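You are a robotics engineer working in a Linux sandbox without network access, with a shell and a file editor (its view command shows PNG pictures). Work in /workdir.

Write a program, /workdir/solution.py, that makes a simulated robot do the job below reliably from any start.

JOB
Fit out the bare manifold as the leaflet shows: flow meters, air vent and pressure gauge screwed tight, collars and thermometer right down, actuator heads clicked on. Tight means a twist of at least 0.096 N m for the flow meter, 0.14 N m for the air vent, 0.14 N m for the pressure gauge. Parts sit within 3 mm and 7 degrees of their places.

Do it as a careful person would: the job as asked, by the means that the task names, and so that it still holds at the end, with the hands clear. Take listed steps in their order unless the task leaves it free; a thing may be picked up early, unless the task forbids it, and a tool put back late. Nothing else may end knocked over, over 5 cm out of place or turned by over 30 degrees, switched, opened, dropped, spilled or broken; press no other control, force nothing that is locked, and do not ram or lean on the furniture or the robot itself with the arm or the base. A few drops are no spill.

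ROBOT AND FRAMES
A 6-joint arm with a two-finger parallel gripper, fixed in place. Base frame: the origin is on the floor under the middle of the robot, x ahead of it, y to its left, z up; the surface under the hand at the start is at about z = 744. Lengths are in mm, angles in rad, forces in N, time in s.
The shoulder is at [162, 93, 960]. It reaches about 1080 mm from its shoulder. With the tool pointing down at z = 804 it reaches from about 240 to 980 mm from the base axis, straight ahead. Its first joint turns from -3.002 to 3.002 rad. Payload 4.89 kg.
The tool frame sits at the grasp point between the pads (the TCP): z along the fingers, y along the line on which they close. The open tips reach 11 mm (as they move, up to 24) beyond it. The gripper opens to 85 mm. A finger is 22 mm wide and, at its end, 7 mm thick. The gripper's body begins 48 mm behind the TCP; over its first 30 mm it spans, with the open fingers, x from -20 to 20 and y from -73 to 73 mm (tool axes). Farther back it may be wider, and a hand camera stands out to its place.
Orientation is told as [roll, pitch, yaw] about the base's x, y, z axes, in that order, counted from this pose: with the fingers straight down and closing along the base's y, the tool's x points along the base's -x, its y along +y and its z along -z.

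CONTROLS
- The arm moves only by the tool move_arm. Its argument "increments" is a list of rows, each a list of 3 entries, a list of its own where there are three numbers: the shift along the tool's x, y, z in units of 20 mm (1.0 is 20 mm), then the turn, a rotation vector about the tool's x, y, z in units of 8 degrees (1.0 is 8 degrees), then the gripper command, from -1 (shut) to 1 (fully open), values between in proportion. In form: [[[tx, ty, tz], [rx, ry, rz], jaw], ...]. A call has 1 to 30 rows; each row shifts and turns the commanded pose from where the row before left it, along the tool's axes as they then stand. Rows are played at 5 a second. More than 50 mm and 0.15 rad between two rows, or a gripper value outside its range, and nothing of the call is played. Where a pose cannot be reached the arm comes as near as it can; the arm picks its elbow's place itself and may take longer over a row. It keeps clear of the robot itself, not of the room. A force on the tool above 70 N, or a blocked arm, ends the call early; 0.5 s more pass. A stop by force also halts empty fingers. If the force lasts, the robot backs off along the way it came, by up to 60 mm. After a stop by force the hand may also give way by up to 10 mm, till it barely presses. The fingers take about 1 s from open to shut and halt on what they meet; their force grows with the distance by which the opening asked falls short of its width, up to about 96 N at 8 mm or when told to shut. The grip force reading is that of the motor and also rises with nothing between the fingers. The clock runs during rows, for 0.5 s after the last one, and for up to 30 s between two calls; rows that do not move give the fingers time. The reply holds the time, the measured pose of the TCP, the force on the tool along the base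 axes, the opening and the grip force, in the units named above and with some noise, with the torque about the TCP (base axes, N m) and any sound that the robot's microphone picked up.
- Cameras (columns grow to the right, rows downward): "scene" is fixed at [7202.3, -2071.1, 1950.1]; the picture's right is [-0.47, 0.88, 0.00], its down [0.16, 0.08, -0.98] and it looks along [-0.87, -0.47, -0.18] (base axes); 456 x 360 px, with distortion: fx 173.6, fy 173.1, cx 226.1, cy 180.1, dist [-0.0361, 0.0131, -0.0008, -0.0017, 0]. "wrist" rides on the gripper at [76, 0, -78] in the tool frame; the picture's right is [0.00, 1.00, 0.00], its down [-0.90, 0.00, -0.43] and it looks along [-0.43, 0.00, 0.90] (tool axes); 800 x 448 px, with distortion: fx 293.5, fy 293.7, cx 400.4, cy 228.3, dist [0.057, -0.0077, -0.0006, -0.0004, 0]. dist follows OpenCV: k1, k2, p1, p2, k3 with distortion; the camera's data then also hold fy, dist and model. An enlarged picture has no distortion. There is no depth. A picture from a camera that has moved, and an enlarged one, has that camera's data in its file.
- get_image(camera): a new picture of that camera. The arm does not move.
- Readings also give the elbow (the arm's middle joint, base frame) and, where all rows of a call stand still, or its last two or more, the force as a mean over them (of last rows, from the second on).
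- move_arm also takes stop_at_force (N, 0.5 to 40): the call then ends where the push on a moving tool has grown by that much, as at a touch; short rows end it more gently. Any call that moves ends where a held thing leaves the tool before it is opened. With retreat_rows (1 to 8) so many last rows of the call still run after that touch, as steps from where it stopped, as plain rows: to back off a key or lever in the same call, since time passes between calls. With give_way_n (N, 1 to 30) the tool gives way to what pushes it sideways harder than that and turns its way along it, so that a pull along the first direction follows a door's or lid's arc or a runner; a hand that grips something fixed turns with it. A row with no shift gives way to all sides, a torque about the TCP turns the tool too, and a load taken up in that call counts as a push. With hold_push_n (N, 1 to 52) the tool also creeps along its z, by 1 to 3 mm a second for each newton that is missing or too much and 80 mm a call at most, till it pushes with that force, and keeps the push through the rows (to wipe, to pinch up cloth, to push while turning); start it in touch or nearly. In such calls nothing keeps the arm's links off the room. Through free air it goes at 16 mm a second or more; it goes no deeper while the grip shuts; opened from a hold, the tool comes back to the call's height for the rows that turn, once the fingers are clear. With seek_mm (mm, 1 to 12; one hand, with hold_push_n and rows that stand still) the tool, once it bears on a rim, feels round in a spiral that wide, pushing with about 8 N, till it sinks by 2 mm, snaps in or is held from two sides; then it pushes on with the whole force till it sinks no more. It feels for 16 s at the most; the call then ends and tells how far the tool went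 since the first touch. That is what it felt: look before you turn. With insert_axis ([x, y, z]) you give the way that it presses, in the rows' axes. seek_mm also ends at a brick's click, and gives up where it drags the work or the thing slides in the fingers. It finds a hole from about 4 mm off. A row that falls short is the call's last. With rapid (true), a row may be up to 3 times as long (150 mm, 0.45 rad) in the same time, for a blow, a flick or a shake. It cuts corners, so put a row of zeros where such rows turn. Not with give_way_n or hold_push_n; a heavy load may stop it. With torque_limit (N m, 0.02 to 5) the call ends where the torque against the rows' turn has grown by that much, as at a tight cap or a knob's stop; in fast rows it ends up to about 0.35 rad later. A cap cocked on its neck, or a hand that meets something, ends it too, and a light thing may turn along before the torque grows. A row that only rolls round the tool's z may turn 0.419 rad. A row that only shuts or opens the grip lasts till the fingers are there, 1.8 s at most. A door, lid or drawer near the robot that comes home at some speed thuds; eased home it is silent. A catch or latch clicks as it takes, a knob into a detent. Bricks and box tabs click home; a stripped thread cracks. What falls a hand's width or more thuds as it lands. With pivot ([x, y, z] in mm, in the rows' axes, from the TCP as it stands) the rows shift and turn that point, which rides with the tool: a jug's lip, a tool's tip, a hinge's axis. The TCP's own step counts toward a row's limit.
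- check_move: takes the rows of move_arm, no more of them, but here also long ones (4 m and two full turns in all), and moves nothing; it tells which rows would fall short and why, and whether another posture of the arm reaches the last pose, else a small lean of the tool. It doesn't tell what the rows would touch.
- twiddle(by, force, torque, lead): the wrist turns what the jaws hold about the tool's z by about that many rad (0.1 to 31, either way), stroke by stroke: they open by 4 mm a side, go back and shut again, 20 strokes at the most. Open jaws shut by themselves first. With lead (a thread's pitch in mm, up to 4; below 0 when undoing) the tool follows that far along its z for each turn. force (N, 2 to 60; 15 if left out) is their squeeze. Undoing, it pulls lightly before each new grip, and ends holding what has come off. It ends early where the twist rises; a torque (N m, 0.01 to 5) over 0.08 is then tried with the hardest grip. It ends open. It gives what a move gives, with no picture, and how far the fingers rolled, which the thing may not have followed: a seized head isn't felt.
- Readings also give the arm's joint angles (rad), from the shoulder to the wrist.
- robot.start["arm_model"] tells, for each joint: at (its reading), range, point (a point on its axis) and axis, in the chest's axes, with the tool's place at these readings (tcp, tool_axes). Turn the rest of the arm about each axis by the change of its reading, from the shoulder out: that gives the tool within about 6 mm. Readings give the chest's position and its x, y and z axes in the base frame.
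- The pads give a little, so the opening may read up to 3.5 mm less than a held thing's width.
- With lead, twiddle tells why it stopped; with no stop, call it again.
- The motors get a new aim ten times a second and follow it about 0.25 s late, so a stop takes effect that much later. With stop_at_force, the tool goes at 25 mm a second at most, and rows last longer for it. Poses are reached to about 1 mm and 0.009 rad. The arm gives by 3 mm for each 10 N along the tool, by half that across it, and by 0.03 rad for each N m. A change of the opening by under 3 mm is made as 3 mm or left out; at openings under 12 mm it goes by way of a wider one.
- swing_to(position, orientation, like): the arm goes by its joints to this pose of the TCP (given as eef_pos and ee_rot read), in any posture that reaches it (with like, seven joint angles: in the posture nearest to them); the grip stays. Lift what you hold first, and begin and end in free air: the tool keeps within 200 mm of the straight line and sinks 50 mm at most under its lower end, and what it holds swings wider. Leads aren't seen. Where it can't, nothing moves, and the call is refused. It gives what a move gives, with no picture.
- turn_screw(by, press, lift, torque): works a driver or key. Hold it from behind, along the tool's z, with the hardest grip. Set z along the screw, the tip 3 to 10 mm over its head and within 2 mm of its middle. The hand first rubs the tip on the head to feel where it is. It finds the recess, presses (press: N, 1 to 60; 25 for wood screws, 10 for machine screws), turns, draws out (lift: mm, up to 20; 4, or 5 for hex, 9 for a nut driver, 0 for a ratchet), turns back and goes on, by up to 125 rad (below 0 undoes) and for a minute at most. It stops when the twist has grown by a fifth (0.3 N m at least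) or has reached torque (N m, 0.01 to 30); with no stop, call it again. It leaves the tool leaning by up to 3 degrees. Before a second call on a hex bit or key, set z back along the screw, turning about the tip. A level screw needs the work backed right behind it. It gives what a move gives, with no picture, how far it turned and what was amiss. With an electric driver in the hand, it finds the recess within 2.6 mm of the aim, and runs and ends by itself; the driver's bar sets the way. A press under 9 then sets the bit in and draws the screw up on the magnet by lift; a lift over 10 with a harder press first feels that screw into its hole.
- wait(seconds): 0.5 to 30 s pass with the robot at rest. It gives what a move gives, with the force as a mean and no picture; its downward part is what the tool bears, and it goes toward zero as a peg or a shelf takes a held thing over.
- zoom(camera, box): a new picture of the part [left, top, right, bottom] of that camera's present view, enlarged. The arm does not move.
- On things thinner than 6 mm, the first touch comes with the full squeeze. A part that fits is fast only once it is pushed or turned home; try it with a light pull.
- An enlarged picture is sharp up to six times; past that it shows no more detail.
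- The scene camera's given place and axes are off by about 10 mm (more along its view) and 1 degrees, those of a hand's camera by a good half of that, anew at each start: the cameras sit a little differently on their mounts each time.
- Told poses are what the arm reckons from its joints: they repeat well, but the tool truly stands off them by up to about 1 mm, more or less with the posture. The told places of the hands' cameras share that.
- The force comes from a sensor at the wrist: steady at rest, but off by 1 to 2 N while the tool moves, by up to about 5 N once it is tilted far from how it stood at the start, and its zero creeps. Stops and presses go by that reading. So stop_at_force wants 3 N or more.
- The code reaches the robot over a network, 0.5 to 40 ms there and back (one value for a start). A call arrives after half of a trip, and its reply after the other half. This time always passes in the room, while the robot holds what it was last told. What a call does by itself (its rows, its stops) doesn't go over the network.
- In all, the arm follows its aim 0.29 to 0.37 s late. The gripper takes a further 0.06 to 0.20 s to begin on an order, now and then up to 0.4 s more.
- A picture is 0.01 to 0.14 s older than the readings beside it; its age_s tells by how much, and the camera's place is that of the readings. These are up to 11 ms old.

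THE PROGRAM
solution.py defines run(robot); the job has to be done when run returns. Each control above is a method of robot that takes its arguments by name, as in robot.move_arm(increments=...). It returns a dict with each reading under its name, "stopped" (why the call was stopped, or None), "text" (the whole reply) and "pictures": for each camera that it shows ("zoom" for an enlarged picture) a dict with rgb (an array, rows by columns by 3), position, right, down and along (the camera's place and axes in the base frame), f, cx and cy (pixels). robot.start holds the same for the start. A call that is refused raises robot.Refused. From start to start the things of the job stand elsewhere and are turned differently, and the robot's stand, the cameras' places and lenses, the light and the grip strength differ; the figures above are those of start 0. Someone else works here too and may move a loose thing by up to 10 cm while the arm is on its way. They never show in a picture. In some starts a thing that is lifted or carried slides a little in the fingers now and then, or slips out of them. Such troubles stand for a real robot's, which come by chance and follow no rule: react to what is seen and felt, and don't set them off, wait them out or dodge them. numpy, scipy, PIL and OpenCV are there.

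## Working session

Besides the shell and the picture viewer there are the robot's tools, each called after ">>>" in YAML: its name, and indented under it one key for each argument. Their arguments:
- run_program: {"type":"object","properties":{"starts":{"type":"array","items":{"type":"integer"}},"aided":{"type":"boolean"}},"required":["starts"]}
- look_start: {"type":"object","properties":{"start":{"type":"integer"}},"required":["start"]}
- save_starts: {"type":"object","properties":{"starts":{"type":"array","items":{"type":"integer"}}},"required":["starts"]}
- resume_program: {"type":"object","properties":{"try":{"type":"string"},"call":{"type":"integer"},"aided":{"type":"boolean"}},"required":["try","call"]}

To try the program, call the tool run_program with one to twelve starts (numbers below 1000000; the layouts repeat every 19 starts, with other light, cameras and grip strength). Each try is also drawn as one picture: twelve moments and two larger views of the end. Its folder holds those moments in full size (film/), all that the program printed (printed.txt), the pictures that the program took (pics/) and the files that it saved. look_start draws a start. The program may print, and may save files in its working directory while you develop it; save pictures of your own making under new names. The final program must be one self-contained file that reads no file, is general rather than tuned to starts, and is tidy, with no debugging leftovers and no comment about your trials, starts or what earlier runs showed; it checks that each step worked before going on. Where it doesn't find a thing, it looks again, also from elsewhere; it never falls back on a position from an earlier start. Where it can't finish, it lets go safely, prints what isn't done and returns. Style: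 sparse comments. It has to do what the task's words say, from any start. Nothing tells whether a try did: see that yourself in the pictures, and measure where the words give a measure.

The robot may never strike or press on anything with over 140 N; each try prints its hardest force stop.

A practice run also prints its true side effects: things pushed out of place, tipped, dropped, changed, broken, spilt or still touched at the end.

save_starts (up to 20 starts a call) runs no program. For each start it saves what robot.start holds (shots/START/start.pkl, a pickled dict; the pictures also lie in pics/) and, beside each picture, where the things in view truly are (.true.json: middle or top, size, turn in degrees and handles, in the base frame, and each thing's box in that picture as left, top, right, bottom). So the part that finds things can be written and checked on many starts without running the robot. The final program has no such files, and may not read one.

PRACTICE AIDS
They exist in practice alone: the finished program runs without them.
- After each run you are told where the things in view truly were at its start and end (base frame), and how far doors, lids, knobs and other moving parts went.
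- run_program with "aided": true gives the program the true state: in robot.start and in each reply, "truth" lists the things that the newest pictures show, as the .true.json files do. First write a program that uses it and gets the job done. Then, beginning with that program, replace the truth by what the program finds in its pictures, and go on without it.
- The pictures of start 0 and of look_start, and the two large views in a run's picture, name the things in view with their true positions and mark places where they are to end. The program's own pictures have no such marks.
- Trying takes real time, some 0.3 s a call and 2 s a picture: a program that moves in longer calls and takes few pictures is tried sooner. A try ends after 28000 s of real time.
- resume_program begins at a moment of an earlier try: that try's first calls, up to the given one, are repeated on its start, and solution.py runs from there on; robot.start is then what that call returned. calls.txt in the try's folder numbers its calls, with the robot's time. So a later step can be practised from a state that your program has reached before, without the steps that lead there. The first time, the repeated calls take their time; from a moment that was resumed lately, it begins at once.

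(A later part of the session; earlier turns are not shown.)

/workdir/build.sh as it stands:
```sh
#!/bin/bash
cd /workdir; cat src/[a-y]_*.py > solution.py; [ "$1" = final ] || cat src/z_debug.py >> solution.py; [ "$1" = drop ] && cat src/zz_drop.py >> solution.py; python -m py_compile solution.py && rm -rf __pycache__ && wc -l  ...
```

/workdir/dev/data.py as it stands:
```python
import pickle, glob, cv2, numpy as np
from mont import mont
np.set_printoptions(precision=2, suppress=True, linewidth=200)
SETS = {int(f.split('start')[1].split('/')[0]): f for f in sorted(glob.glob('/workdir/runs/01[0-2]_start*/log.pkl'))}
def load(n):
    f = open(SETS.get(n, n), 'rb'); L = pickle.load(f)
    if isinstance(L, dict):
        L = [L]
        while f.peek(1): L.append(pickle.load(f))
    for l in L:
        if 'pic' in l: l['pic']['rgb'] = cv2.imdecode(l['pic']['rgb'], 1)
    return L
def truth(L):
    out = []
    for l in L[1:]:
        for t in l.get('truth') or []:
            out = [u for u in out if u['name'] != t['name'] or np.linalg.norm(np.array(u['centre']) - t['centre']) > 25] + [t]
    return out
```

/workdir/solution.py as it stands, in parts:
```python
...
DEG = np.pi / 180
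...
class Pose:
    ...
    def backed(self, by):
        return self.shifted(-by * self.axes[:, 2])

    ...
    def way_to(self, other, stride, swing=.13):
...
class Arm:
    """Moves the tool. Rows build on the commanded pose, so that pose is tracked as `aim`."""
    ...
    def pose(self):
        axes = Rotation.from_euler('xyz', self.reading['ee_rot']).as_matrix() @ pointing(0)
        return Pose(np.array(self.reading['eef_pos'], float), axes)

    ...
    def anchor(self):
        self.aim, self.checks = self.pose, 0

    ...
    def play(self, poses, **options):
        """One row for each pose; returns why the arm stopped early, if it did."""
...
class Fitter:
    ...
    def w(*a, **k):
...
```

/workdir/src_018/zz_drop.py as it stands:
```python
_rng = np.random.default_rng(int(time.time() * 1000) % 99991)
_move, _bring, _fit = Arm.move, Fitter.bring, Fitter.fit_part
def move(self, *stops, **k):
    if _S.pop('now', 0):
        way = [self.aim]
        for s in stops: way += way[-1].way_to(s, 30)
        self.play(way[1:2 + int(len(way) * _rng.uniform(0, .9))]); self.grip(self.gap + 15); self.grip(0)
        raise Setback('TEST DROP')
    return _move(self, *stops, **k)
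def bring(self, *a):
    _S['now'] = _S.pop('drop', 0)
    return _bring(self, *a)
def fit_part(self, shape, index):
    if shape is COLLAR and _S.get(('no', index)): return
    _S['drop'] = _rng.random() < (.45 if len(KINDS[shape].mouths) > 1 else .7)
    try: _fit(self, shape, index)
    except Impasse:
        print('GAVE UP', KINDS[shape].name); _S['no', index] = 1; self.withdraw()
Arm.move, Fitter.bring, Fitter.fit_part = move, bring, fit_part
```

```bash
cd /workdir && cat src/d_fit.py; cat dev/lib.py; ls dev runs | head -150
```

```text
# ---------------------------------------------------------------- matching shapes to pictures

def agreement(bodies, views, shifts=np.zeros((1, 3))):
    """How well edges, colours and a wood-coloured background bear the bodies out, for each shift."""
    sums, counts = np.zeros((2, 3, len(shifts)))
    for view, body in product(views, bodies):
        slide = view.project(np.r_[[body.middle], body.middle + shifts])
        slide = (slide[1:] - slide[0])[:, None]
        aspect = body.seen_from(view)
        on_edge, on_patch, beside = (view.project(p) + slide for p in (aspect.points, aspect.patches, aspect.beside))
        weights = aspect.weights * view.shows(on_edge), aspect.rarity * view.shows(on_patch), view.shows(beside)

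        x, y = unit(view.project(aspect.points + aspect.directions) + slide[0] - on_edge[0]).T
        grain = cv2.remap(view.grain, on_edge, None, cv2.INTER_LINEAR)
        edges = (grain[..., 0] * (y * y - x * x) - grain[..., 1] * 2 * x * y) / 1000

        r, g, b = cv2.split(view.tones(on_patch))
        misfit = np.dstack([r - b, r - g, (r + g + b) / 3]) - aspect.colours[:, :3]
        misfit[..., 2] -= np.average(misfit[..., 2], 1, weights[1] + 1e-9)[:, None]
        colours = 1 / (1 + (length(misfit / aspect.colours[:, 3:]) / 2) ** 4)

        r, g, b = cv2.split(view.tones(beside))
        background = np.clip((r - b) / .22, .3, 1)

        sums += [(w * value).sum(1) for w, value in zip(weights, (edges, colours, background))]
        counts += [w.sum(1) for w in weights]
    return sums / (counts + 5)


def fit(bodies, views, windows, freedom, axes=np.eye(3)):
    """Moves the bodies as one onto the edges that lie within the shrinking windows.

    `freedom` is how far they may go: shifts along the axes, turns about them, and growth.
    """
    freedom, total = np.array(freedom) + 1e-6, np.zeros(7)
    for window in windows:
        about = np.mean([b.middle for b in bodies], 0)
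        rows, misses, trust = [np.zeros((0, 7))], [[]], [[]]
        for view, body in product(views, bodies):
            points, directions, weights = body.seen_from(view)[:3]
            normals = unit(np.cross(directions, points - view.place))
            step = length(body.middle - view.place) / view.focal[0] / 2
            reach = int(window / step) + 3
            line = step * np.arange(-reach, reach + 1)
            comb = points[:, None] + line[:, None] * normals[:, None]
            pixels = [view.project(comb + k * directions[:, None]) for k in (0, -.8, .8)]
            value = np.exp(sum(view.tones(p) for p in pixels) / 3)
            change = length(value[:, 2:] - value[:, :-2])
            slope = change / value.mean((1, 2))[:, None] * np.exp(-.5 * (line[1:-1] / window) ** 2)
            crest = (change[:, 1:-1] >= change[:, :-2]) & (change[:, 1:-1] > change[:, 2:])
            i, k = np.arange(len(points)), (slope[:, 1:-1] * crest).argmax(1) + 1
            a, b, c = change[i, k - 1], change[i, k], change[i, k + 1]
            misses.append(line[k + 1] + step * np.clip((c - a) / (4 * b - 2 * a - 2 * c + 1e-6), -.5, .5))
            trust.append(weights * crest[i, k - 1] * view.shows(pixels[0])[i, k + 1]
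                         * slope[i, k] ** 2 / (slope[i, k] ** 2 + .08 ** 2) / (.15 + step ** 2))
            rows.append(np.c_[normals @ axes, np.cross(points - about, normals) @ axes,
                              ((points - about) * normals).sum(1)])
        rows, misses, trust = np.vstack(rows), np.concatenate(misses), np.concatenate(trust)
        move = np.zeros(7)
        for slack in (1, .5, .3, .25, .25):
            weighted = rows.T * trust / (1 + ((misses - rows @ move) / (slack * window + .1)) ** 2) / 8
            move = np.linalg.solve(weighted @ rows + np.diag(freedom ** -2), weighted @ misses - total / freedom ** 2)
        total += move
        bodies = [b.moved(axes @ move[:3], turn(axes @ move[3:6]), about, 1 + move[6]) for b in bodies]
    return bodies


def find_manifold(views, middle, reach, tables):
    """The best fitting set of mouths, from pairs of dark holes in light rims, and its score."""
    step, rise = 1.5, MOUTHS[0][3]
    grid = lattice([middle[0], middle[1], rise], reach, step)
    rim = ring(10.3 / step)
    best, table = np.zeros((2,) + grid.shape[:2], np.float32)
    for height in tables:
        holes = 0
        for view in views:
            pixels = view.project(grid + np.float32(height * UP))
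            red, green, blue = cv2.split(view.tones(pixels))
            brass = np.clip(cv2.filter2D(green - blue, -1, rim / rim.sum()) / .4, 0, 1) ** 2
            holes = holes + np.clip(cv2.erode(red, rim) - blur(red, 1.5), 0, .6) * brass * view.shows(pixels)
        table[holes > best] = height
        best = np.maximum(best, holes)
    spots = peaks(blur(best, 1), 8, 14)
    found, top = None, 0
    for (a, b), (i, j) in product(permutations(grid[spots] + table[spots][:, None] * UP, 2),
                                  ((0, 2), (0, 3), (1, 3), (0, 1))):
        scale = length(b - a) / (MOUTHS[j][1] - MOUTHS[i][1])
        if .85 < scale < 1.22 and abs(a[2] - b[2]) < 10:
            axes = turn(bearing(b - a) * UP)
            origin = (a + b) / 2 - scale * axes @ np.add(MOUTHS[i][1:], MOUTHS[j][1:]) / 2
            mouths = [Body(shape, origin + scale * axes @ place, UP, scale) for shape, *place in MOUTHS]
            score = np.prod(agreement(mouths, views)[:2])
            if score > .6 * top:
                mouths = fit(mouths, views, (3, 2), (5, 5, 5, 0, 0, .05, .03))
                score = np.prod(agreement(mouths, views)[:2])
                score *= np.any([v.shows(v.project([[m.foot for m in mouths]])) for v in views], 0).mean()
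            if score > top:
                found, top = mouths, score
    return found, top


def best_views(views, point, count):
    shown = {v: v.shows(v.project(lattice(point, 12, 12))).mean() for v in views}
    return sorted((v for v in views if shown[v] > .3), key=lambda v: angle(v.place - point, UP) - 3 * shown[v])[:count]


def standing_out(views, grid, radius, shape):
    """How much a spot of this radius, in the colour of the part's mark, stands out at each grid point."""
    total, count = 0, .15
    for view in views:
        pixels = view.project(grid)
        weight = view.shows(pixels) * unit(np.float32(view.place) - grid)[..., 2] ** 3
        r, g, b = cv2.split(view.tones(pixels))
        warm = .6 if shape in (VENT, METER) else .3
        odd = np.clip((r - g - .45) / .3 if shape is COLLAR else 1.2 * (1 - (r - b) / warm), 0, 1)
        total, count = total + weight * odd, count + weight
    odd = np.float32(total / count)
    around = cv2.filter2D(odd, -1, ring(1.6 * radius + 2) / ring(1.6 * radius + 2).sum())
    return blur(odd, .45 * radius) ** 2 * np.maximum(blur(odd, .45 * radius) - around, 0) * (1 - around)


def settle(body, views, windows, judges=None):
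    """The body fitted to the views and scored by the judges among them."""
    body = fit([body], views, windows, (6, 6, 6, .2, .2, .2, 0))[0]
    if body.shape is COLLAR and body.axis[2] < 0:
        body = replace(body, foot=body.top, axis=-body.axis)
    if angle(body.axis, UP) < (5 if body.shape is COLLAR else 2.5) * DEG:
        body = replace(body, foot=body.middle - UP * length(body.middle - body.foot), axis=UP)
        body = fit([body], views, windows[-1:], (6, 6, 6, 0, 0, 0, 0))[0]
    return replace(body, score=np.prod(agreement([body], judges or views)))


def guesses_at(shape, scale, mark, lean, views):
    """The two best ways for a part to lie at this lean with its mark near the point."""
    shifts, tried = lattice([0, 0, 0], 10, 2).reshape(-1, 3), []
    for yaw in np.linspace(0, 2 * np.pi, 1 + int(15 * np.sin(lean)), endpoint=False):
        axis = heading(yaw, lean)
        body = Body(shape, mark - axis * scale * KINDS[shape].mark[0], axis, scale)
        score = np.prod(agreement([body], views, shifts), 0)
        tried.append(replace(body.moved(shifts[score.argmax()]), score=score.max()))
    return sorted(tried, key=lambda b: -b.score)[:2]


def mark_height(shape, lean):
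    return KINDS[shape].mark[0] * np.cos(lean) - shape.lowest(lean)


def rest_guesses(body, views, scene):
    ground = scene.ground(body.at(KINDS[body.shape].mark[0])[None])[0]
    return [guess for lean in np.array(KINDS[body.shape].rests) * DEG for guess in
            guesses_at(body.shape, body.scale, ground + UP * body.scale * mark_height(body.shape, lean), lean, views)]


def find_parts(shape, views, scene, middle, reach, fallen):
    """Likely places of this part about `middle`: in its block and, if `fallen`, anywhere else."""
    kind, step, scale = KINDS[shape], 3, scene.scale
    table = lattice([*middle[:2], scene.table], reach, step)
    rests = [(0, table + UP * kind.stored * scale)] if kind.stored else []
    rests += [(lean * DEG, scene.ground(table)) for lean in kind.rests if fallen]
    guesses = []
    for lean, ground in rests:
        marks = np.float32(ground + UP * scale * mark_height(shape, lean))
        marks = marks[peaks(standing_out(views, marks, kind.mark[1] / step, shape), 4, 80, .003)]
        for mark in marks[distance(marks, scene.fixtures) > 3][:14 if lean else 40]:
            guesses += guesses_at(shape, scale, mark, lean, best_views(views, mark, 3))
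    return [settle(b, best_views(views, b.middle, 5), (4, 3, 2, 1.5))
            for b in sorted(guesses, key=lambda b: -b.score)[:30]]


def find_in_hand(body, view, axes):
    """The held body, which can only have slid and turned in the plane of the pads."""
    shifts = lattice([0, 0, 0], 15, 1.5).reshape(-1, 3)[:, [0, 2, 1]] @ axes.T
    guesses = []
    for swing in np.arange(-42, 43, 6) * DEG:
        guess = body.moved(0, turn(swing * axes[:, 1]), body.waist)
        score = np.prod(agreement([guess], [view], shifts)[:2], 0)
        guesses.append(replace(guess.moved(shifts[score.argmax()]), score=score.max()))
    fits = [fit([guess], [view], (2.5, 1.5, 1, .7), (3, .7, 3, 0, .15, 0, 0), axes)[0]
            for guess in [body] + sorted(guesses, key=lambda b: -b.score)[:4]]
    fits = [replace(b, score=np.prod(agreement([b], [view])[:2])) for b in [body] + fits]
    return max(fits, key=lambda b: b.score * (1 - .04 * min(length(b.foot - body.foot) + length(b.top - body.top), 8)))


import glob
import os

from data import *
exec(compile(''.join(open(f).read() for f in sorted(glob.glob('/workdir/src/[a-y]_*.py'))), '/tmp/all.py', 'exec'))
open('/tmp/all.py','w').write(''.join(open(f).read() for f in sorted(glob.glob('/workdir/src/[a-y]_*.py'))))
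def mkview(l, cam):
    return View(l['pic'], cam, l['p'] + np.array([list(product(*b.T)) for b in finger_boxes(l.get('gap', 85))]) @ l['R'].T)
def draw(view, bodies, crop=None, size=None, mask=False):
    im = view.rgb.copy()
    if mask: im[view.blind > 0, 1] = 160
    M = np.float32([[1, 0, 0], [0, 1, 0]])
    if crop is not None:
        c = view.project(crop[0]); k = size / 2 / (crop[1] * view.focal[0] / length(crop[0] - view.place))
        M = np.float32([[-k, 0, size / 2 + k * c[0]], [0, -k, size / 2 + k * c[1]]])
        im = cv2.warpAffine(im, M, (size, size), flags=cv2.INTER_CUBIC)
    for b in bodies:
        P, T, w = b.seen_from(view)[:3]
        for q, ww in zip(view.project(P) @ M[:, :2].T + M[:, 2], w):
            cv2.circle(im, tuple(np.round(q * 8).astype(int)), 5, (0, 255, 255) if ww > .45 else (255, 0, 255), -1, cv2.LINE_AA, 3)
    return im
NAMES={'flow meter':METER,'locking collar':COLLAR,'air vent':VENT,'pressure gauge':GAUGE,'dial thermometer':THERMOMETER,'actuator head':HEAD}
SHORT={METER:'M',COLLAR:'C',VENT:'V',GAUGE:'G',THERMOMETER:'T',HEAD:'H'}
def setup(n):
    L=load(n); r=pickle.load(open('/workdir/dev/cal.pkl','rb'))[n]; cam=Camera(); cam.__dict__.update(r['cam']); return L,cam,r
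def mkscene(r):
    return Scene([Body(sh,r['o']+r['s']*r['A']@pl,UP,r['s']) for sh,*pl in MOUTHS])

BYNAME={k.name:s for s,k in KINDS.items()}
def tryload(name):
    d=glob.glob('/workdir/runs/'+name)[-1]; L=load(d+'/log.pkl'); r=pickle.load(open(d+'/cal.pkl','rb')); cam=Camera(); cam.__dict__.update(r['cam'])
    sc=mkscene(r); sc.stand=r['stand']; return L,cam,sc
def heldbody(l,s):
    n,f,a=l['held']; return Pose(l['p'],l['R']).carries(Body(BYNAME[n],f,a,s))
def handset(kind=None):
    for name,i,l,c,s in pickle.load(open('/workdir/dev/hand.pkl','rb')):
        if kind in (None,BYNAME[l['held'][0]]):
            cam=Camera(); cam.__dict__.update(c); l['pic']['rgb']=cv2.imdecode(l['pic']['rgb'],1)
            yield name[-2:]+':%d'%i,mkview(l,cam),heldbody(l,s),l['R']
dev:
base.py
cal.pkl
cal0.py
data.py
ed.py
ent.py
gt.pkl
hand.pkl
lib.py
meas.py
mkhand.py
mont.py
prof.py
t1.py
t10.py
t11.py
t12.py
t13.py
t14.py
t15.py
t16.py
t17.py
t2.py
t3.py
t4.py
t5.py
t6.py
t7.py
t8.py
t9.py
x0.npy
zooms.py

runs:
002_start1
003_start3
005_start0
006_start0
007_start0
008_start0
009_start6
010_start19
010_start20
010_start21
011_start22
011_start23
011_start24
011_start25
011_start26
011_start27
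011_start28
011_start29
011_start30
011_start31
011_start32
011_start33
012_start14
012_start34
012_start35
012_start36
012_start37
012_start4
013_start21
014_start38
014_start40
014_start42
014_start47
014_start48
014_start50
014_start52
014_start53
014_start54
014_start55
015_start6
016_start39
016_start41
016_start43
016_start44
016_start45
016_start46
016_start48
016_start50
016_start52
016_start53
016_start55
017_start48
017_start53
018_start39
018_start41
018_start43
018_start44
018_start45
018_start46
018_start48
018_start49
018_start50
018_start51
018_start52
019_start38
019_start40
019_start42
019_start43
019_start44
019_start47
019_start54
019_start56
```

```bash
cd /workdir && ./build.sh final && grep -n -E "open\(|pickle|say\(" solution.py; nproc; free -g
```

```text
1601 solution.py
2
               total        used        free      shared  buff/cache   available
Mem:               3           0           3           0           0           3
Swap:              0           0           0
```

>>> run_program:
  starts: [57,58,59,60,61,62,63,64,65,66,67,68]

```text
start 57: the program ran to its end; ended at 741 s after 506 calls; force stops 0; side effects: none; picture: runs/020_start57/film.png
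truly, at the start (base frame, mm): locking collar middle [759.0, -70.0, 751.0], turned -146.0 degrees; locking collar middle [648.0, -105.0, 751.0], turned -118.0 degrees; locking collar middle [778.0, -188.0, 751.0], turned -122.0 degrees; dial thermometer middle [271.0, -448.0, 761.0], turned -123.0 degrees; flow meter middle [569.0, -132.0, 798.0], turned -126.0 degrees; actuator head middle [174.0, -582.0, 771.0], turned -125.0 degrees; flow meter middle [622.0, -170.0, 798.0], turned -126.0 degrees; actuator head middle [270.0, -631.0, 764.0], turned 125.0 degrees; flow meter middle [675.0, -209.0, 798.0], turned -126.0 degrees; actuator head middle [349.0, -690.0, 764.0], turned 132.0 degrees; air vent middle [429.0, -580.0, 798.0], turned -121.0 degrees; pressure gauge middle [368.0, -543.0, 783.0], turned -121.0 degrees; gauge block middle [368.0, -543.0, 758.0], turned -31.0 degrees; flow meter block middle [622.0, -170.0, 758.0], turned -36.0 degrees
truly, at the end (base frame, mm): locking collar middle [572.0, -364.0, 872.0], turned 158.0 degrees; locking collar middle [503.0, -444.0, 872.0], turned 150.0 degrees; locking collar middle [537.0, -403.0, 872.0], turned -175.0 degrees; dial thermometer middle [611.0, -320.0, 863.0], turned -63.0 degrees; flow meter middle [503.0, -444.0, 880.0], turned 159.0 degrees; actuator head middle [174.0, -582.0, 771.0], turned -125.0 degrees; flow meter middle [538.0, -404.0, 880.0], turned 166.0 degrees; actuator head middle [270.0, -631.0, 764.0], turned 125.0 degrees; flow meter middle [573.0, -364.0, 880.0], turned 173.0 degrees; actuator head middle [349.0, -690.0, 764.0], turned 132.0 degrees; air vent middle [462.0, -491.0, 879.0], turned -161.0 degrees; pressure gauge middle [387.0, -430.0, 835.0], turned -179.0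 degrees; leaflet middle [842.0, -442.0, 881.0], turned -154.0 degrees; flow meter block middle [622.0, -170.0, 758.0], turned -36.0 degrees
Stopped: the arm fell short of its pose
Not done: thermometer, actuator head, actuator head, actuator head

start 58: the program ran to its end; ended at 904 s after 608 calls; force stops 0; side effects: none; picture: runs/020_start58/film.png
truly, at the start (base frame, mm): locking collar middle [614.0, 51.0, 754.0], turned 64.0 degrees; locking collar middle [713.0, -27.0, 754.0], turned -119.0 degrees; locking collar middle [789.0, -119.0, 754.0], turned -140.0 degrees; dial thermometer middle [271.0, -355.0, 766.0], turned -37.0 degrees; flow meter middle [612.0, -58.0, 803.0], turned -133.0 degrees; actuator head middle [246.0, -507.0, 768.0], turned 51.0 degrees; flow meter middle [660.0, -103.0, 803.0], turned -133.0 degrees; actuator head middle [246.0, -640.0, 767.0], turned 20.0 degrees; flow meter middle [709.0, -148.0, 803.0], turned -133.0 degrees; actuator head middle [411.0, -646.0, 768.0], turned -38.0 degrees; air vent middle [422.0, -537.0, 802.0], turned -130.0 degrees; pressure gauge middle [367.0, -491.0, 787.0], turned -130.0 degrees; flow meter block middle [660.0, -103.0, 762.0], turned -43.0 degrees
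truly, at the end (base frame, mm): locking collar middle [570.0, -329.0, 877.0], turned 0.0 degrees; locking collar middle [603.0, -287.0, 877.0], turned -172.0 degrees; locking collar middle [537.0, -371.0, 877.0], turned 164.0 degrees; dial thermometer middle [639.0, -241.0, 867.0], turned 40.0 degrees; flow meter middle [536.0, -371.0, 884.0], turned 123.0 degrees; actuator head middle [526.0, -227.0, 851.0], turned 53.0 degrees; flow meter middle [569.0, -329.0, 884.0], turned 125.0 degrees; actuator head middle [493.0, -268.0, 851.0], turned 130.0 degrees; flow meter middle [603.0, -287.0, 884.0], turned 114.0 degrees; actuator head middle [460.0, -310.0, 851.0], turned -124.0 degrees; air vent middle [497.0, -420.0, 883.0], turned 166.0 degrees; pressure gauge middle [418.0, -363.0, 840.0], turned 163.0 degrees; flow meter block middle [660.0, -103.0, 762.0], turned -43.0 degrees; leaflet middle [879.0, -330.0, 875.0], turned -152.0 degrees
The manifold is fitted out.

start 59: the program ran to its end; ended at 1132 s after 742 calls; force stops 0; side effects: none; picture: runs/020_start59/film.png
truly, at the start (base frame, mm): locking collar middle [759.0, -128.0, 741.0], turned -36.0 degrees; locking collar middle [715.0, -100.0, 741.0], turned -101.0 degrees; locking collar middle [896.0, -206.0, 741.0], turned 156.0 degrees; dial thermometer middle [265.0, -579.0, 753.0], turned -30.0 degrees; flow meter middle [658.0, -156.0, 789.0], turned -150.0 degrees; actuator head middle [271.0, -664.0, 761.0], turned -141.0 degrees; flow meter middle [691.0, -213.0, 789.0], turned -150.0 degrees; actuator head middle [369.0, -685.0, 754.0], turned -73.0 degrees; flow meter middle [724.0, -271.0, 789.0], turned -150.0 degrees; actuator head middle [513.0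, -848.0, 754.0], turned 20.0 degrees; air vent middle [413.0, -613.0, 788.0], turned -152.0 degrees; pressure gauge middle [379.0, -549.0, 774.0], turned -152.0 degrees; gauge block middle [379.0, -549.0, 749.0], turned -62.0 degrees
truly, at the end (base frame, mm): locking collar middle [660.0, -430.0, 864.0], turned -47.0 degrees; locking collar middle [625.0, -470.0, 864.0], turned -162.0 degrees; locking collar middle [590.0, -511.0, 864.0], turned 136.0 degrees; dial thermometer middle [699.0, -386.0, 854.0], turned -24.0 degrees; flow meter middle [661.0, -430.0, 871.0], turned -145.0 degrees; actuator head middle [516.0, -446.0, 837.0], turned -160.0 degrees; flow meter middle [590.0, -511.0, 871.0], turned -153.0 degrees; actuator head middle [587.0, -365.0, 837.0], turned 89.0 degrees; flow meter middle [625.0, -470.0, 871.0], turned -142.0 degrees; actuator head middle [552.0, -406.0, 838.0], turned -126.0 degrees; air vent middle [548.0, -558.0, 870.0], turned -118.0 degrees; pressure gauge middle [472.0, -497.0, 826.0], turned -120.0 degrees; flow meter block middle [691.0, -213.0, 749.0], turned -60.0 degrees; gauge block middle [379.0, -549.0, 749.0], turned -62.0 degrees; leaflet middle [912.0, -502.0, 870.0], turned -152.0 degrees
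The manifold is fitted out.

start 60: the program ran to its end; ended at 1161 s after 729 calls; force stops 0; side effects: none; picture: runs/020_start60/film.png
truly, at the start (base frame, mm): locking collar middle [705.0, 34.0, 742.0], turned -172.0 degrees; locking collar middle [729.0, -69.0, 742.0], turned -120.0 degrees; locking collar middle [822.0, -98.0, 742.0], turned -131.0 degrees; dial thermometer middle [267.0, -317.0, 755.0], turned 38.0 degrees; flow meter middle [627.0, -82.0, 794.0], turned -137.0 degrees; actuator head middle [206.0, -410.0, 756.0], turned -97.0 degrees; flow meter middle [676.0, -134.0, 794.0], turned -137.0 degrees; actuator head middle [255.0, -495.0, 756.0], turned 119.0 degrees; flow meter middle [724.0, -185.0, 794.0], turned -137.0 degrees; actuator head middle [347.0, -626.0, 756.0], turned -9.0 degrees; air vent middle [441.0, -561.0, 793.0], turned -132.0 degrees; pressure gauge middle [384.0, -509.0, 777.0], turned -132.0 degrees; flow meter block middle [676.0, -134.0, 751.0], turned -47.0 degrees
truly, at the end (base frame, mm): locking collar middle [600.0, -305.0, 874.0], turned -170.0 degrees; locking collar middle [521.0, -387.0, 874.0], turned 179.0 degrees; locking collar middle [560.0, -345.0, 874.0], turned 174.0 degrees; dial thermometer middle [643.0, -260.0, 863.0], turned 110.0 degrees; flow meter middle [521.0, -387.0, 882.0], turned 132.0 degrees; actuator head middle [446.0, -316.0, 845.0], turned -171.0 degrees; flow meter middle [561.0, -346.0, 882.0], turned 149.0 degrees; actuator head middle [525.0, -233.0, 845.0], turned 81.0 degrees; flow meter middle [600.0, -304.0, 882.0], turned 135.0 degrees; actuator head middle [486.0, -274.0, 845.0], turned 45.0 degrees; air vent middle [474.0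, -436.0, 880.0], turned -170.0 degrees; pressure gauge middle [396.0, -367.0, 834.0], turned -172.0 degrees; flow meter block middle [676.0, -134.0, 751.0], turned -47.0 degrees; gauge block middle [384.0, -509.0, 751.0], turned -42.0 degrees; leaflet middle [864.0, -384.0, 872.0], turned -158.0 degrees
The manifold is fitted out.

start 61: the program ran to its end; ended at 965 s after 618 calls; force stops 0; side effects: none; picture: runs/020_start61/film.png
truly, at the start (base frame, mm): locking collar middle [759.0, 50.0, 749.0], turned -117.0 degrees; locking collar middle [780.0, -38.0, 749.0], turned -150.0 degrees; locking collar middle [841.0, -59.0, 749.0], turned -114.0 degrees; dial thermometer middle [369.0, -416.0, 754.0], turned -163.0 degrees; flow meter middle [668.0, -50.0, 801.0], turned -124.0 degrees; actuator head middle [212.0, -467.0, 763.0], turned -10.0 degrees; flow meter middle [726.0, -90.0, 801.0], turned -124.0 degrees; actuator head middle [321.0, -575.0, 763.0], turned 16.0 degrees; flow meter middle [785.0, -129.0, 801.0], turned -124.0 degrees; actuator head middle [397.0, -636.0, 763.0], turned 30.0 degrees; air vent middle [490.0, -554.0, 800.0], turned -126.0 degrees; pressure gauge middle [428.0, -509.0, 784.0], turned -126.0 degrees; gauge block middle [428.0, -509.0, 758.0], turned -36.0 degrees
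truly, at the end (base frame, mm): locking collar middle [644.0, -265.0, 881.0], turned -113.0 degrees; locking collar middle [568.0, -352.0, 881.0], turned 121.0 degrees; locking collar middle [605.0, -308.0, 881.0], turned -166.0 degrees; dial thermometer middle [684.0, -217.0, 870.0], turned 138.0 degrees; flow meter middle [568.0, -351.0, 889.0], turned 111.0 degrees; actuator head middle [527.0, -239.0, 852.0], turned 51.0 degrees; flow meter middle [643.0, -265.0, 889.0], turned 122.0 degrees; actuator head middle [564.0, -196.0, 852.0], turned 26.0 degrees; flow meter middle [606.0, -308.0, 889.0], turned 108.0 degrees; actuator head middle [489.0, -283.0, 852.0], turned -135.0 degrees; air vent middle [523.0, -402.0, 888.0], turned 145.0 degrees; pressure gauge middle [442.0, -337.0, 841.0], turned 141.0 degrees; flow meter block middle [726.0, -90.0, 758.0], turned -34.0 degrees; leaflet middle [903.0, -343.0, 872.0], turned -156.0 degrees
The manifold is fitted out.

start 62: the program ran to its end; ended at 836 s after 570 calls; force stops 0; side effects: none; picture: runs/020_start62/film.png
truly, at the start (base frame, mm): locking collar middle [797.0, -71.0, 748.0], turned -119.0 degrees; locking collar middle [847.0, -271.0, 748.0], turned -151.0 degrees; locking collar middle [882.0, -184.0, 748.0], turned 180.0 degrees; dial thermometer middle [455.0, -373.0, 760.0], turned 10.0 degrees; flow meter middle [645.0, -160.0, 797.0], turned -108.0 degrees; actuator head middle [280.0, -539.0, 762.0], turned -75.0 degrees; flow meter middle [709.0, -181.0, 797.0], turned -108.0 degrees; actuator head middle [380.0, -708.0, 762.0], turned 129.0 degrees; flow meter middle [773.0, -202.0, 797.0], turned -108.0 degrees; actuator head middle [487.0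, -701.0, 762.0], turned -157.0 degrees; air vent middle [566.0, -676.0, 796.0], turned -137.0 degrees; pressure gauge middle [516.0, -623.0, 781.0], turned -137.0 degrees; flow meter block middle [709.0, -181.0, 756.0], turned -18.0 degrees
truly, at the end (base frame, mm): locking collar middle [695.0, -409.0, 873.0], turned -99.0 degrees; locking collar middle [619.0, -487.0, 873.0], turned 159.0 degrees; locking collar middle [657.0, -448.0, 873.0], turned 128.0 degrees; dial thermometer middle [736.0, -367.0, 863.0], turned 52.0 degrees; flow meter middle [619.0, -487.0, 880.0], turned -164.0 degrees; actuator head middle [586.0, -379.0, 846.0], turned 133.0 degrees; flow meter middle [657.0, -448.0, 880.0], turned -160.0 degrees; actuator head middle [548.0, -418.0, 846.0], turned -157.0 degrees; flow meter middle [694.0, -409.0, 880.0], turned -145.0 degrees; actuator head middle [624.0, -340.0, 846.0], turned 85.0 degrees; air vent middle [574.0, -532.0, 879.0], turned -152.0 degrees; pressure gauge middle [501.0, -466.0, 835.0], turned -154.0 degrees; flow meter block middle [709.0, -181.0, 756.0], turned -18.0 degrees; leaflet middle [961.0, -491.0, 878.0], turned -159.0 degrees
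The manifold is fitted out.

start 63: the program ran to its end; ended at 1013 s after 648 calls; force stops 0; side effects: none; picture: runs/020_start63/film.png
truly, at the start (base frame, mm): locking collar middle [695.0, 99.0, 755.0], turned -92.0 degrees; locking collar middle [770.0, 8.0, 755.0], turned -98.0 degrees; locking collar middle [830.0, -10.0, 755.0], turned 121.0 degrees; flow meter middle [627.0, -6.0, 807.0], turned -132.0 degrees; flow meter middle [680.0, -53.0, 807.0], turned -132.0 degrees; flow meter middle [733.0, -100.0, 807.0], turned -132.0 degrees; flow meter block middle [680.0, -53.0, 764.0], turned -42.0 degrees
truly, at the end (base frame, mm): locking collar middle [612.0, -227.0, 887.0], turned -91.0 degrees; locking collar middle [576.0, -271.0, 887.0], turned -155.0 degrees; locking collar middle [539.0, -316.0, 887.0], turned -44.0 degrees; dial thermometer middle [652.0, -179.0, 876.0], turned -18.0 degrees; flow meter middle [540.0, -316.0, 894.0], turned 65.0 degrees; actuator head middle [459.0, -250.0, 858.0], turned -149.0 degrees; flow meter middle [576.0, -272.0, 894.0], turned 75.0 degrees; actuator head middle [531.0, -161.0, 858.0], turned -50.0 degrees; flow meter middle [612.0, -227.0, 894.0], turned -5.0 degrees; actuator head middle [495.0, -206.0, 858.0], turned 52.0 degrees; air vent middle [497.0, -368.0, 893.0], turned 111.0 degrees; pressure gauge middle [414.0, -306.0, 846.0], turned 105.0 degrees; flow meter block middle [680.0, -53.0, 764.0], turned -42.0 degrees; gauge block middle [370.0, -426.0, 764.0], turned -39.0 degrees; leaflet middle [881.0, -285.0, 882.0], turned -154.0 degrees
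The manifold is fitted out.

start 64: the program ran to its end; ended at 911 s after 591 calls; force stops 0; side effects: none; picture: runs/020_start64/film.png
truly, at the start (base frame, mm): locking collar middle [701.0, -92.0, 742.0], turned -108.0 degrees; locking collar middle [625.0, -99.0, 742.0], turned -144.0 degrees; locking collar middle [758.0, -205.0, 742.0], turned -129.0 degrees; dial thermometer middle [277.0, -436.0, 754.0], turned 78.0 degrees; flow meter middle [591.0, -162.0, 791.0], turned -145.0 degrees; actuator head middle [177.0, -582.0, 755.0], turned 131.0 degrees; flow meter middle [629.0, -216.0, 791.0], turned -145.0 degrees; actuator head middle [238.0, -667.0, 755.0], turned -140.0 degrees; flow meter middle [667.0, -271.0, 791.0], turned -145.0 degrees; actuator head middle [504.0, -727.0, 755.0], turned 2.0 degrees; air vent middle [362.0, -654.0, 790.0], turned -142.0 degrees; pressure gauge middle [318.0, -597.0, 775.0], turned -142.0 degrees; gauge block middle [318.0, -597.0, 750.0], turned -52.0 degrees
truly, at the end (base frame, mm): locking collar middle [548.0, -470.0, 865.0], turned -171.0 degrees; locking collar middle [510.0, -509.0, 865.0], turned 135.0 degrees; locking collar middle [583.0, -430.0, 865.0], turned 180.0 degrees; dial thermometer middle [623.0, -388.0, 855.0], turned 74.0 degrees; flow meter middle [511.0, -510.0, 873.0], turned 68.0 degrees; actuator head middle [512.0, -365.0, 839.0], turned 70.0 degrees; flow meter middle [547.0, -470.0, 873.0], turned 76.0 degrees; actuator head middle [439.0, -443.0, 839.0], turned -150.0 degrees; flow meter middle [584.0, -431.0, 873.0], turned 86.0 degrees; actuator head middle [476.0, -404.0, 839.0], turned 140.0 degrees; air vent middle [468.0, -556.0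, 872.0], turned 111.0 degrees; pressure gauge middle [394.0, -493.0, 828.0], turned 78.0 degrees; flow meter block middle [629.0, -216.0, 750.0], turned -55.0 degrees; leaflet middle [853.0, -504.0, 862.0], turned -158.0 degrees
The manifold is fitted out.

start 65: the program ran to its end; ended at 856 s after 574 calls; force stops 0; side effects: none; picture: runs/020_start65/film.png
truly, at the start (base frame, mm): locking collar middle [704.0, -99.0, 745.0], turned -110.0 degrees; locking collar middle [694.0, -171.0, 745.0], turned -118.0 degrees; dial thermometer middle [211.0, -457.0, 757.0], turned 104.0 degrees; actuator head middle [169.0, -580.0, 758.0], turned 47.0 degrees; flow meter middle [592.0, -182.0, 793.0], turned -118.0 degrees; actuator head middle [212.0, -651.0, 758.0], turned -151.0 degrees; flow meter middle [650.0, -213.0, 793.0], turned -118.0 degrees; actuator head middle [270.0, -716.0, 758.0], turned 15.0 degrees; pressure gauge middle [371.0, -614.0, 777.0], turned -137.0 degrees; gauge block middle [371.0, -614.0, 753.0], turned -47.0 degrees
truly, at the end (base frame, mm): locking collar middle [542.0, -365.0, 867.0], turned 173.0 degrees; locking collar middle [508.0, -407.0, 867.0], turned -171.0 degrees; locking collar middle [475.0, -447.0, 867.0], turned 137.0 degrees; dial thermometer middle [579.0, -321.0, 857.0], turned 125.0 degrees; flow meter middle [474.0, -447.0, 874.0], turned 23.0 degrees; actuator head middle [468.0, -304.0, 841.0], turned 57.0 degrees; flow meter middle [508.0, -406.0, 874.0], turned -160.0 degrees; actuator head middle [400.0, -385.0, 841.0], turned -149.0 degrees; flow meter middle [543.0, -365.0, 874.0], turned -155.0 degrees; actuator head middle [434.0, -344.0, 841.0], turned -128.0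 degrees; air vent middle [434.0, -495.0, 873.0], turned -150.0 degrees; pressure gauge middle [357.0, -436.0, 830.0], turned -154.0 degrees; flow meter block middle [592.0, -183.0, 753.0], turned -28.0 degrees; leaflet middle [814.0, -426.0, 876.0], turned -156.0 degrees
The manifold is fitted out.

start 66: the program ran to its end; ended at 894 s after 602 calls; force stops 0; side effects: none; picture: runs/020_start66/film.png
truly, at the start (base frame, mm): locking collar middle [833.0, -91.0, 756.0], turned -138.0 degrees; locking collar middle [872.0, -287.0, 756.0], turned -124.0 degrees; locking collar middle [953.0, -234.0, 756.0], turned -129.0 degrees; dial thermometer middle [390.0, -386.0, 767.0], turned 144.0 degrees; flow meter middle [748.0, -141.0, 802.0], turned -157.0 degrees; actuator head middle [263.0, -589.0, 769.0], turned -140.0 degrees; flow meter middle [773.0, -200.0, 802.0], turned -157.0 degrees; actuator head middle [358.0, -649.0, 769.0], turned 43.0 degrees; flow meter middle [798.0, -258.0, 802.0], turned -157.0 degrees; actuator head middle [482.0, -800.0, 769.0], turned -162.0 degrees; air vent middle [545.0, -664.0, 801.0], turned -143.0 degrees; pressure gauge middle [503.0, -609.0, 787.0], turned -143.0 degrees; flow meter block middle [773.0, -200.0, 763.0], turned -67.0 degrees
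truly, at the end (base frame, mm): locking collar middle [657.0, -441.0, 874.0], turned 164.0 degrees; locking collar middle [620.0, -476.0, 874.0], turned -173.0 degrees; locking collar middle [695.0, -406.0, 874.0], turned -160.0 degrees; dial thermometer middle [736.0, -368.0, 865.0], turned -168.0 degrees; flow meter middle [695.0, -406.0, 881.0], turned 42.0 degrees; actuator head middle [594.0, -373.0, 849.0], turned 133.0 degrees; flow meter middle [620.0, -476.0, 881.0], turned 19.0 degrees; actuator head middle [556.0, -407.0, 849.0], turned -141.0 degrees; flow meter middle [657.0, -441.0, 881.0], turned 29.0 degrees; actuator head middle [631.0, -337.0, 849.0], turned 71.0 degrees; air vent middle [575.0, -518.0, 880.0], turned 73.0 degrees; pressure gauge middle [509.0, -452.0, 838.0], turned 72.0 degrees; flow meter block middle [773.0, -200.0, 763.0], turned -67.0 degrees; leaflet middle [899.0, -548.0, 873.0], turned -165.0 degrees
The manifold is fitted out.

start 67: the program ran to its end; ended at 1098 s after 691 calls; force stops 0; side effects: none; picture: runs/020_start67/film.png
truly, at the start (base frame, mm): locking collar middle [757.0, -59.0, 755.0], turned -106.0 degrees; locking collar middle [781.0, -118.0, 755.0], turned -128.0 degrees; locking collar middle [857.0, -180.0, 755.0], turned -130.0 degrees; dial thermometer middle [295.0, -479.0, 766.0], turned -19.0 degrees; flow meter middle [652.0, -172.0, 801.0], turned -112.0 degrees; actuator head middle [263.0, -652.0, 768.0], turned 154.0 degrees; flow meter middle [710.0, -196.0, 801.0], turned -112.0 degrees; actuator head middle [395.0, -731.0, 768.0], turned 178.0 degrees; flow meter middle [769.0, -220.0, 801.0], turned -112.0 degrees; actuator head middle [597.0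, -743.0, 768.0], turned 15.0 degrees; air vent middle [509.0, -633.0, 800.0], turned -117.0 degrees; pressure gauge middle [447.0, -602.0, 786.0], turned -117.0 degrees; flow meter block middle [710.0, -196.0, 762.0], turned -22.0 degrees
truly, at the end (base frame, mm): locking collar middle [577.0, -479.0, 873.0], turned -170.0 degrees; locking collar middle [609.0, -440.0, 873.0], turned 175.0 degrees; locking collar middle [642.0, -400.0, 873.0], turned -180.0 degrees; dial thermometer middle [678.0, -358.0, 863.0], turned 65.0 degrees; flow meter middle [576.0, -479.0, 880.0], turned -171.0 degrees; actuator head middle [505.0, -419.0, 847.0], turned -160.0 degrees; flow meter middle [609.0, -440.0, 880.0], turned -166.0 degrees; actuator head middle [571.0, -340.0, 847.0], turned 84.0 degrees; flow meter middle [642.0, -400.0, 880.0], turned -159.0 degrees; actuator head middle [538.0, -379.0, 847.0], turned -116.0 degrees; air vent middle [537.0, -525.0, 879.0], turned -158.0 degrees; pressure gauge middle [463.0, -468.0, 837.0], turned -145.0 degrees; flow meter block middle [710.0, -196.0, 762.0], turned -22.0 degrees; leaflet middle [927.0, -449.0, 879.0], turned -155.0 degrees
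The manifold is fitted out.

start 68: the program ran to its end; ended at 1042 s after 689 calls; force stops 0; side effects: none; picture: runs/020_start68/film.png
truly, at the start (base frame, mm): locking collar middle [687.0, -125.0, 746.0], turned -95.0 degrees; locking collar middle [722.0, -215.0, 746.0], turned -124.0 degrees; locking collar middle [817.0, -239.0, 746.0], turned -116.0 degrees; dial thermometer middle [298.0, -555.0, 758.0], turned 143.0 degrees; flow meter middle [625.0, -220.0, 797.0], turned -134.0 degrees; actuator head middle [166.0, -647.0, 760.0], turned -52.0 degrees; flow meter middle [676.0, -270.0, 797.0], turned -134.0 degrees; actuator head middle [266.0, -723.0, 760.0], turned -71.0 degrees; flow meter middle [727.0, -319.0, 797.0], turned -134.0 degrees; actuator head middle [305.0, -810.0, 760.0], turned 166.0 degrees; air vent middle [411.0, -756.0, 796.0], turned -141.0 degrees; pressure gauge middle [362.0, -696.0, 780.0], turned -141.0 degrees
truly, at the end (base frame, mm): locking collar middle [548.0, -516.0, 877.0], turned -158.0 degrees; locking collar middle [508.0, -558.0, 877.0], turned 160.0 degrees; locking collar middle [588.0, -476.0, 877.0], turned -169.0 degrees; dial thermometer middle [631.0, -431.0, 866.0], turned -159.0 degrees; flow meter middle [508.0, -557.0, 885.0], turned 163.0 degrees; actuator head middle [473.0, -444.0, 849.0], turned -133.0 degrees; flow meter middle [548.0, -516.0, 885.0], turned -18.0 degrees; actuator head middle [433.0, -485.0, 849.0], turned -139.0 degrees; flow meter middle [588.0, -475.0, 885.0], turned -14.0 degrees; actuator head middle [513.0, -403.0, 848.0], turned 37.0 degrees; air vent middle [461.0, -606.0, 884.0], turned 3.0 degrees; pressure gauge middle [383.0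, -536.0, 837.0], turned 0.0 degrees; flow meter block middle [676.0, -270.0, 754.0], turned -44.0 degrees; leaflet middle [850.0, -551.0, 875.0], turned -158.0 degrees; gauge block middle [362.0, -696.0, 754.0], turned -51.0 degrees
The manifold is fitted out.
```

```bash
cd /workdir/runs/020_start57 && ls && ls pics | tail -8 && tail -75 calls.txt | cut -c1-260
```

```text
calls.txt
film
film.png
pics
printed.txt
solution.py
501_zoom.json
501_zoom.png
505_zoom.json
505_zoom.png
513_zoom.json
513_zoom.png
517_zoom.json
517_zoom.png
432 646.1 s move_arm
433 649.5 s move_arm
434 651.0 s move_arm
435 654.4 s move_arm
436 655.5 s move_arm
437 657.5 s move_arm
438 659.5 s move_arm
439 664.8 s move_arm
440 665.6 s move_arm
441 666.4 s move_arm
442 667.3 s move_arm
443 668.1 s move_arm
444 669.2 s move_arm
445 671.0 s move_arm
446 672.0 s wait
447 672.1 s zoom
448 672.1 s check_move
449 676.4 s move_arm
450 677.4 s wait
451 677.5 s zoom
452 677.5 s check_move
453 680.4 s move_arm
454 681.4 s wait
455 681.5 s zoom
456 682.5 s check_move
457 684.4 s move_arm
458 685.4 s wait
459 685.5 s zoom
460 689.1 s move_arm
461 690.6 s move_arm
462 692.4 s move_arm
463 692.5 s check_move
464 698.8 s move_arm
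465 699.8 s move_arm
466 700.9 s wait
467 700.9 s zoom
468 701.1 s check_move
469 702.1 s move_arm
470 703.2 s wait
471 703.2 s zoom
472 706.2 s move_arm
473 707.2 s move_arm
474 708.3 s move_arm
475 711.7 s move_arm
476 712.7 s move_arm
477 713.9 s move_arm
478 715.2 s move_arm
479 716.2 s move_arm
480 717.7 s move_arm
481 719.1 s move_arm
482 719.9 s move_arm
483 720.8 s move_arm
484 721.6 s move_arm
485 722.5 s move_arm
486 723.3 s move_arm
487 724.1 s move_arm
488 725.0 s move_arm
489 725.8 s move_arm
490 726.6 s move_arm
491 727.5 s move_arm
492 728.3 s move_arm
493 729.2 s move_arm
494 730.0 s move_arm
495 730.8 s move_arm
496 731.7 s move_arm
497 732.5 s move_arm
498 733.4 s move_arm
499 734.2 s move_arm
500 735.0 s move_arm
501 735.9 s move_arm
502 736.7 s move_arm
503 737.5 s move_arm
504 738.4 s move_arm
505 738.4 s check_move
506 741.5 s move_arm
```

View /workdir/runs/020_start57/film.png

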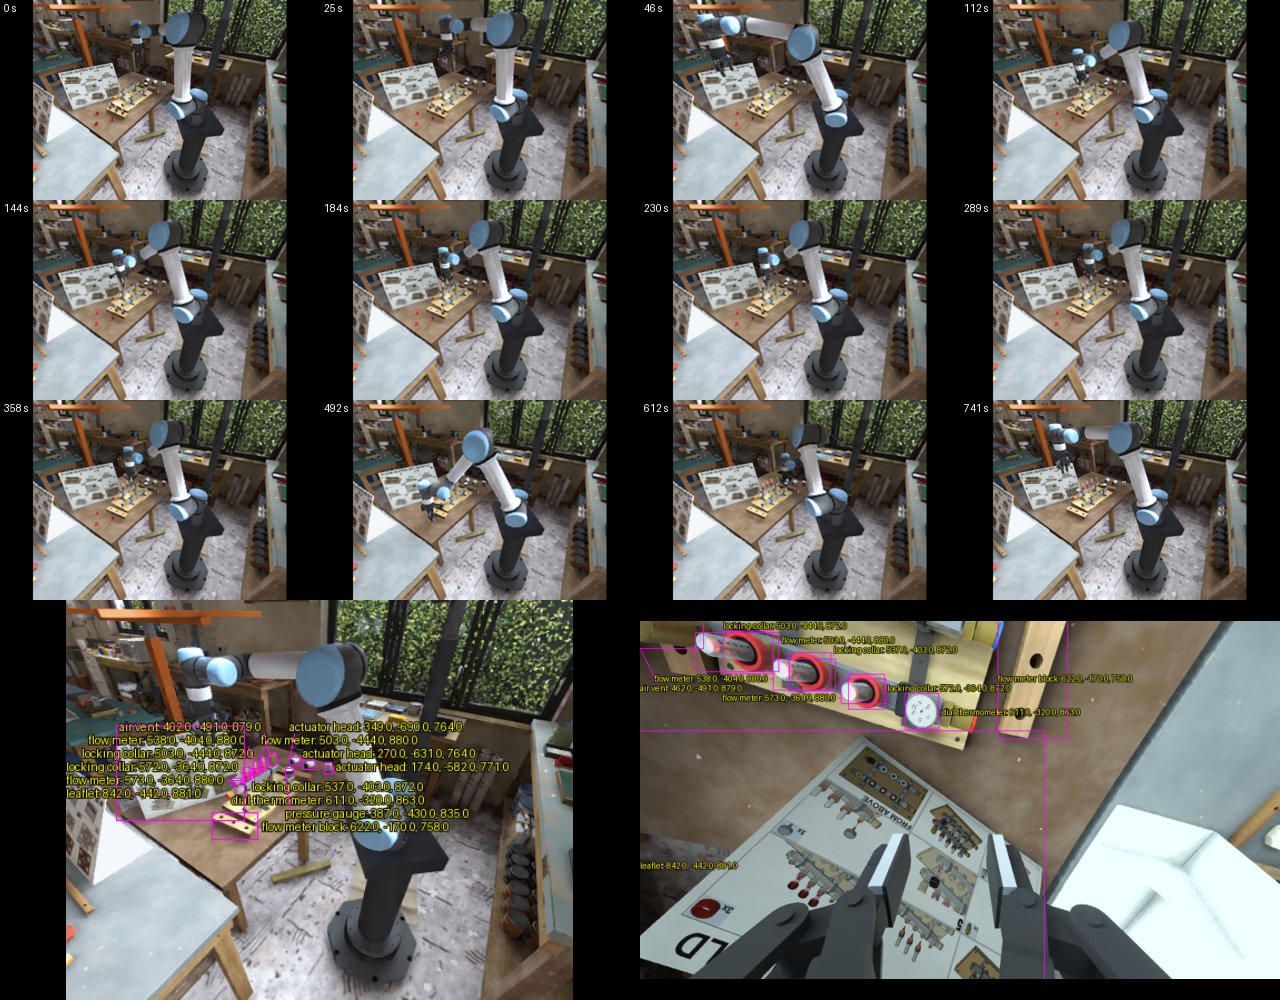

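```bash
cd /workdir && cat src/[a-y]_*.py > solution.py && cat >> solution.py <<'EOF'


def run(robot):
    np.set_printoptions(precision=2, suppress=True)
    print(robot.start['text'])
    arm = Arm(robot); arm.opening = arm.gap
    print('tilt', arm.pose.tilt / DEG, 'roll', arm.pose.roll, arm.pose.in_reach, arm.pose.wrist)
    print(robot.check_move(increments=[[[0, 0, -.65], [0, 0, 0], 2 * arm.gap / 85 - 1]] * 5)['text'])
    for k in range(2):
        arm.anchor()
        way = arm.aim.way_to(arm.aim.backed(65), 14)
        print(len(way), [w.place for w in way])
        arm.play(way)
        print(arm.reading['text'])
EOF
```

```text
(no output)
```

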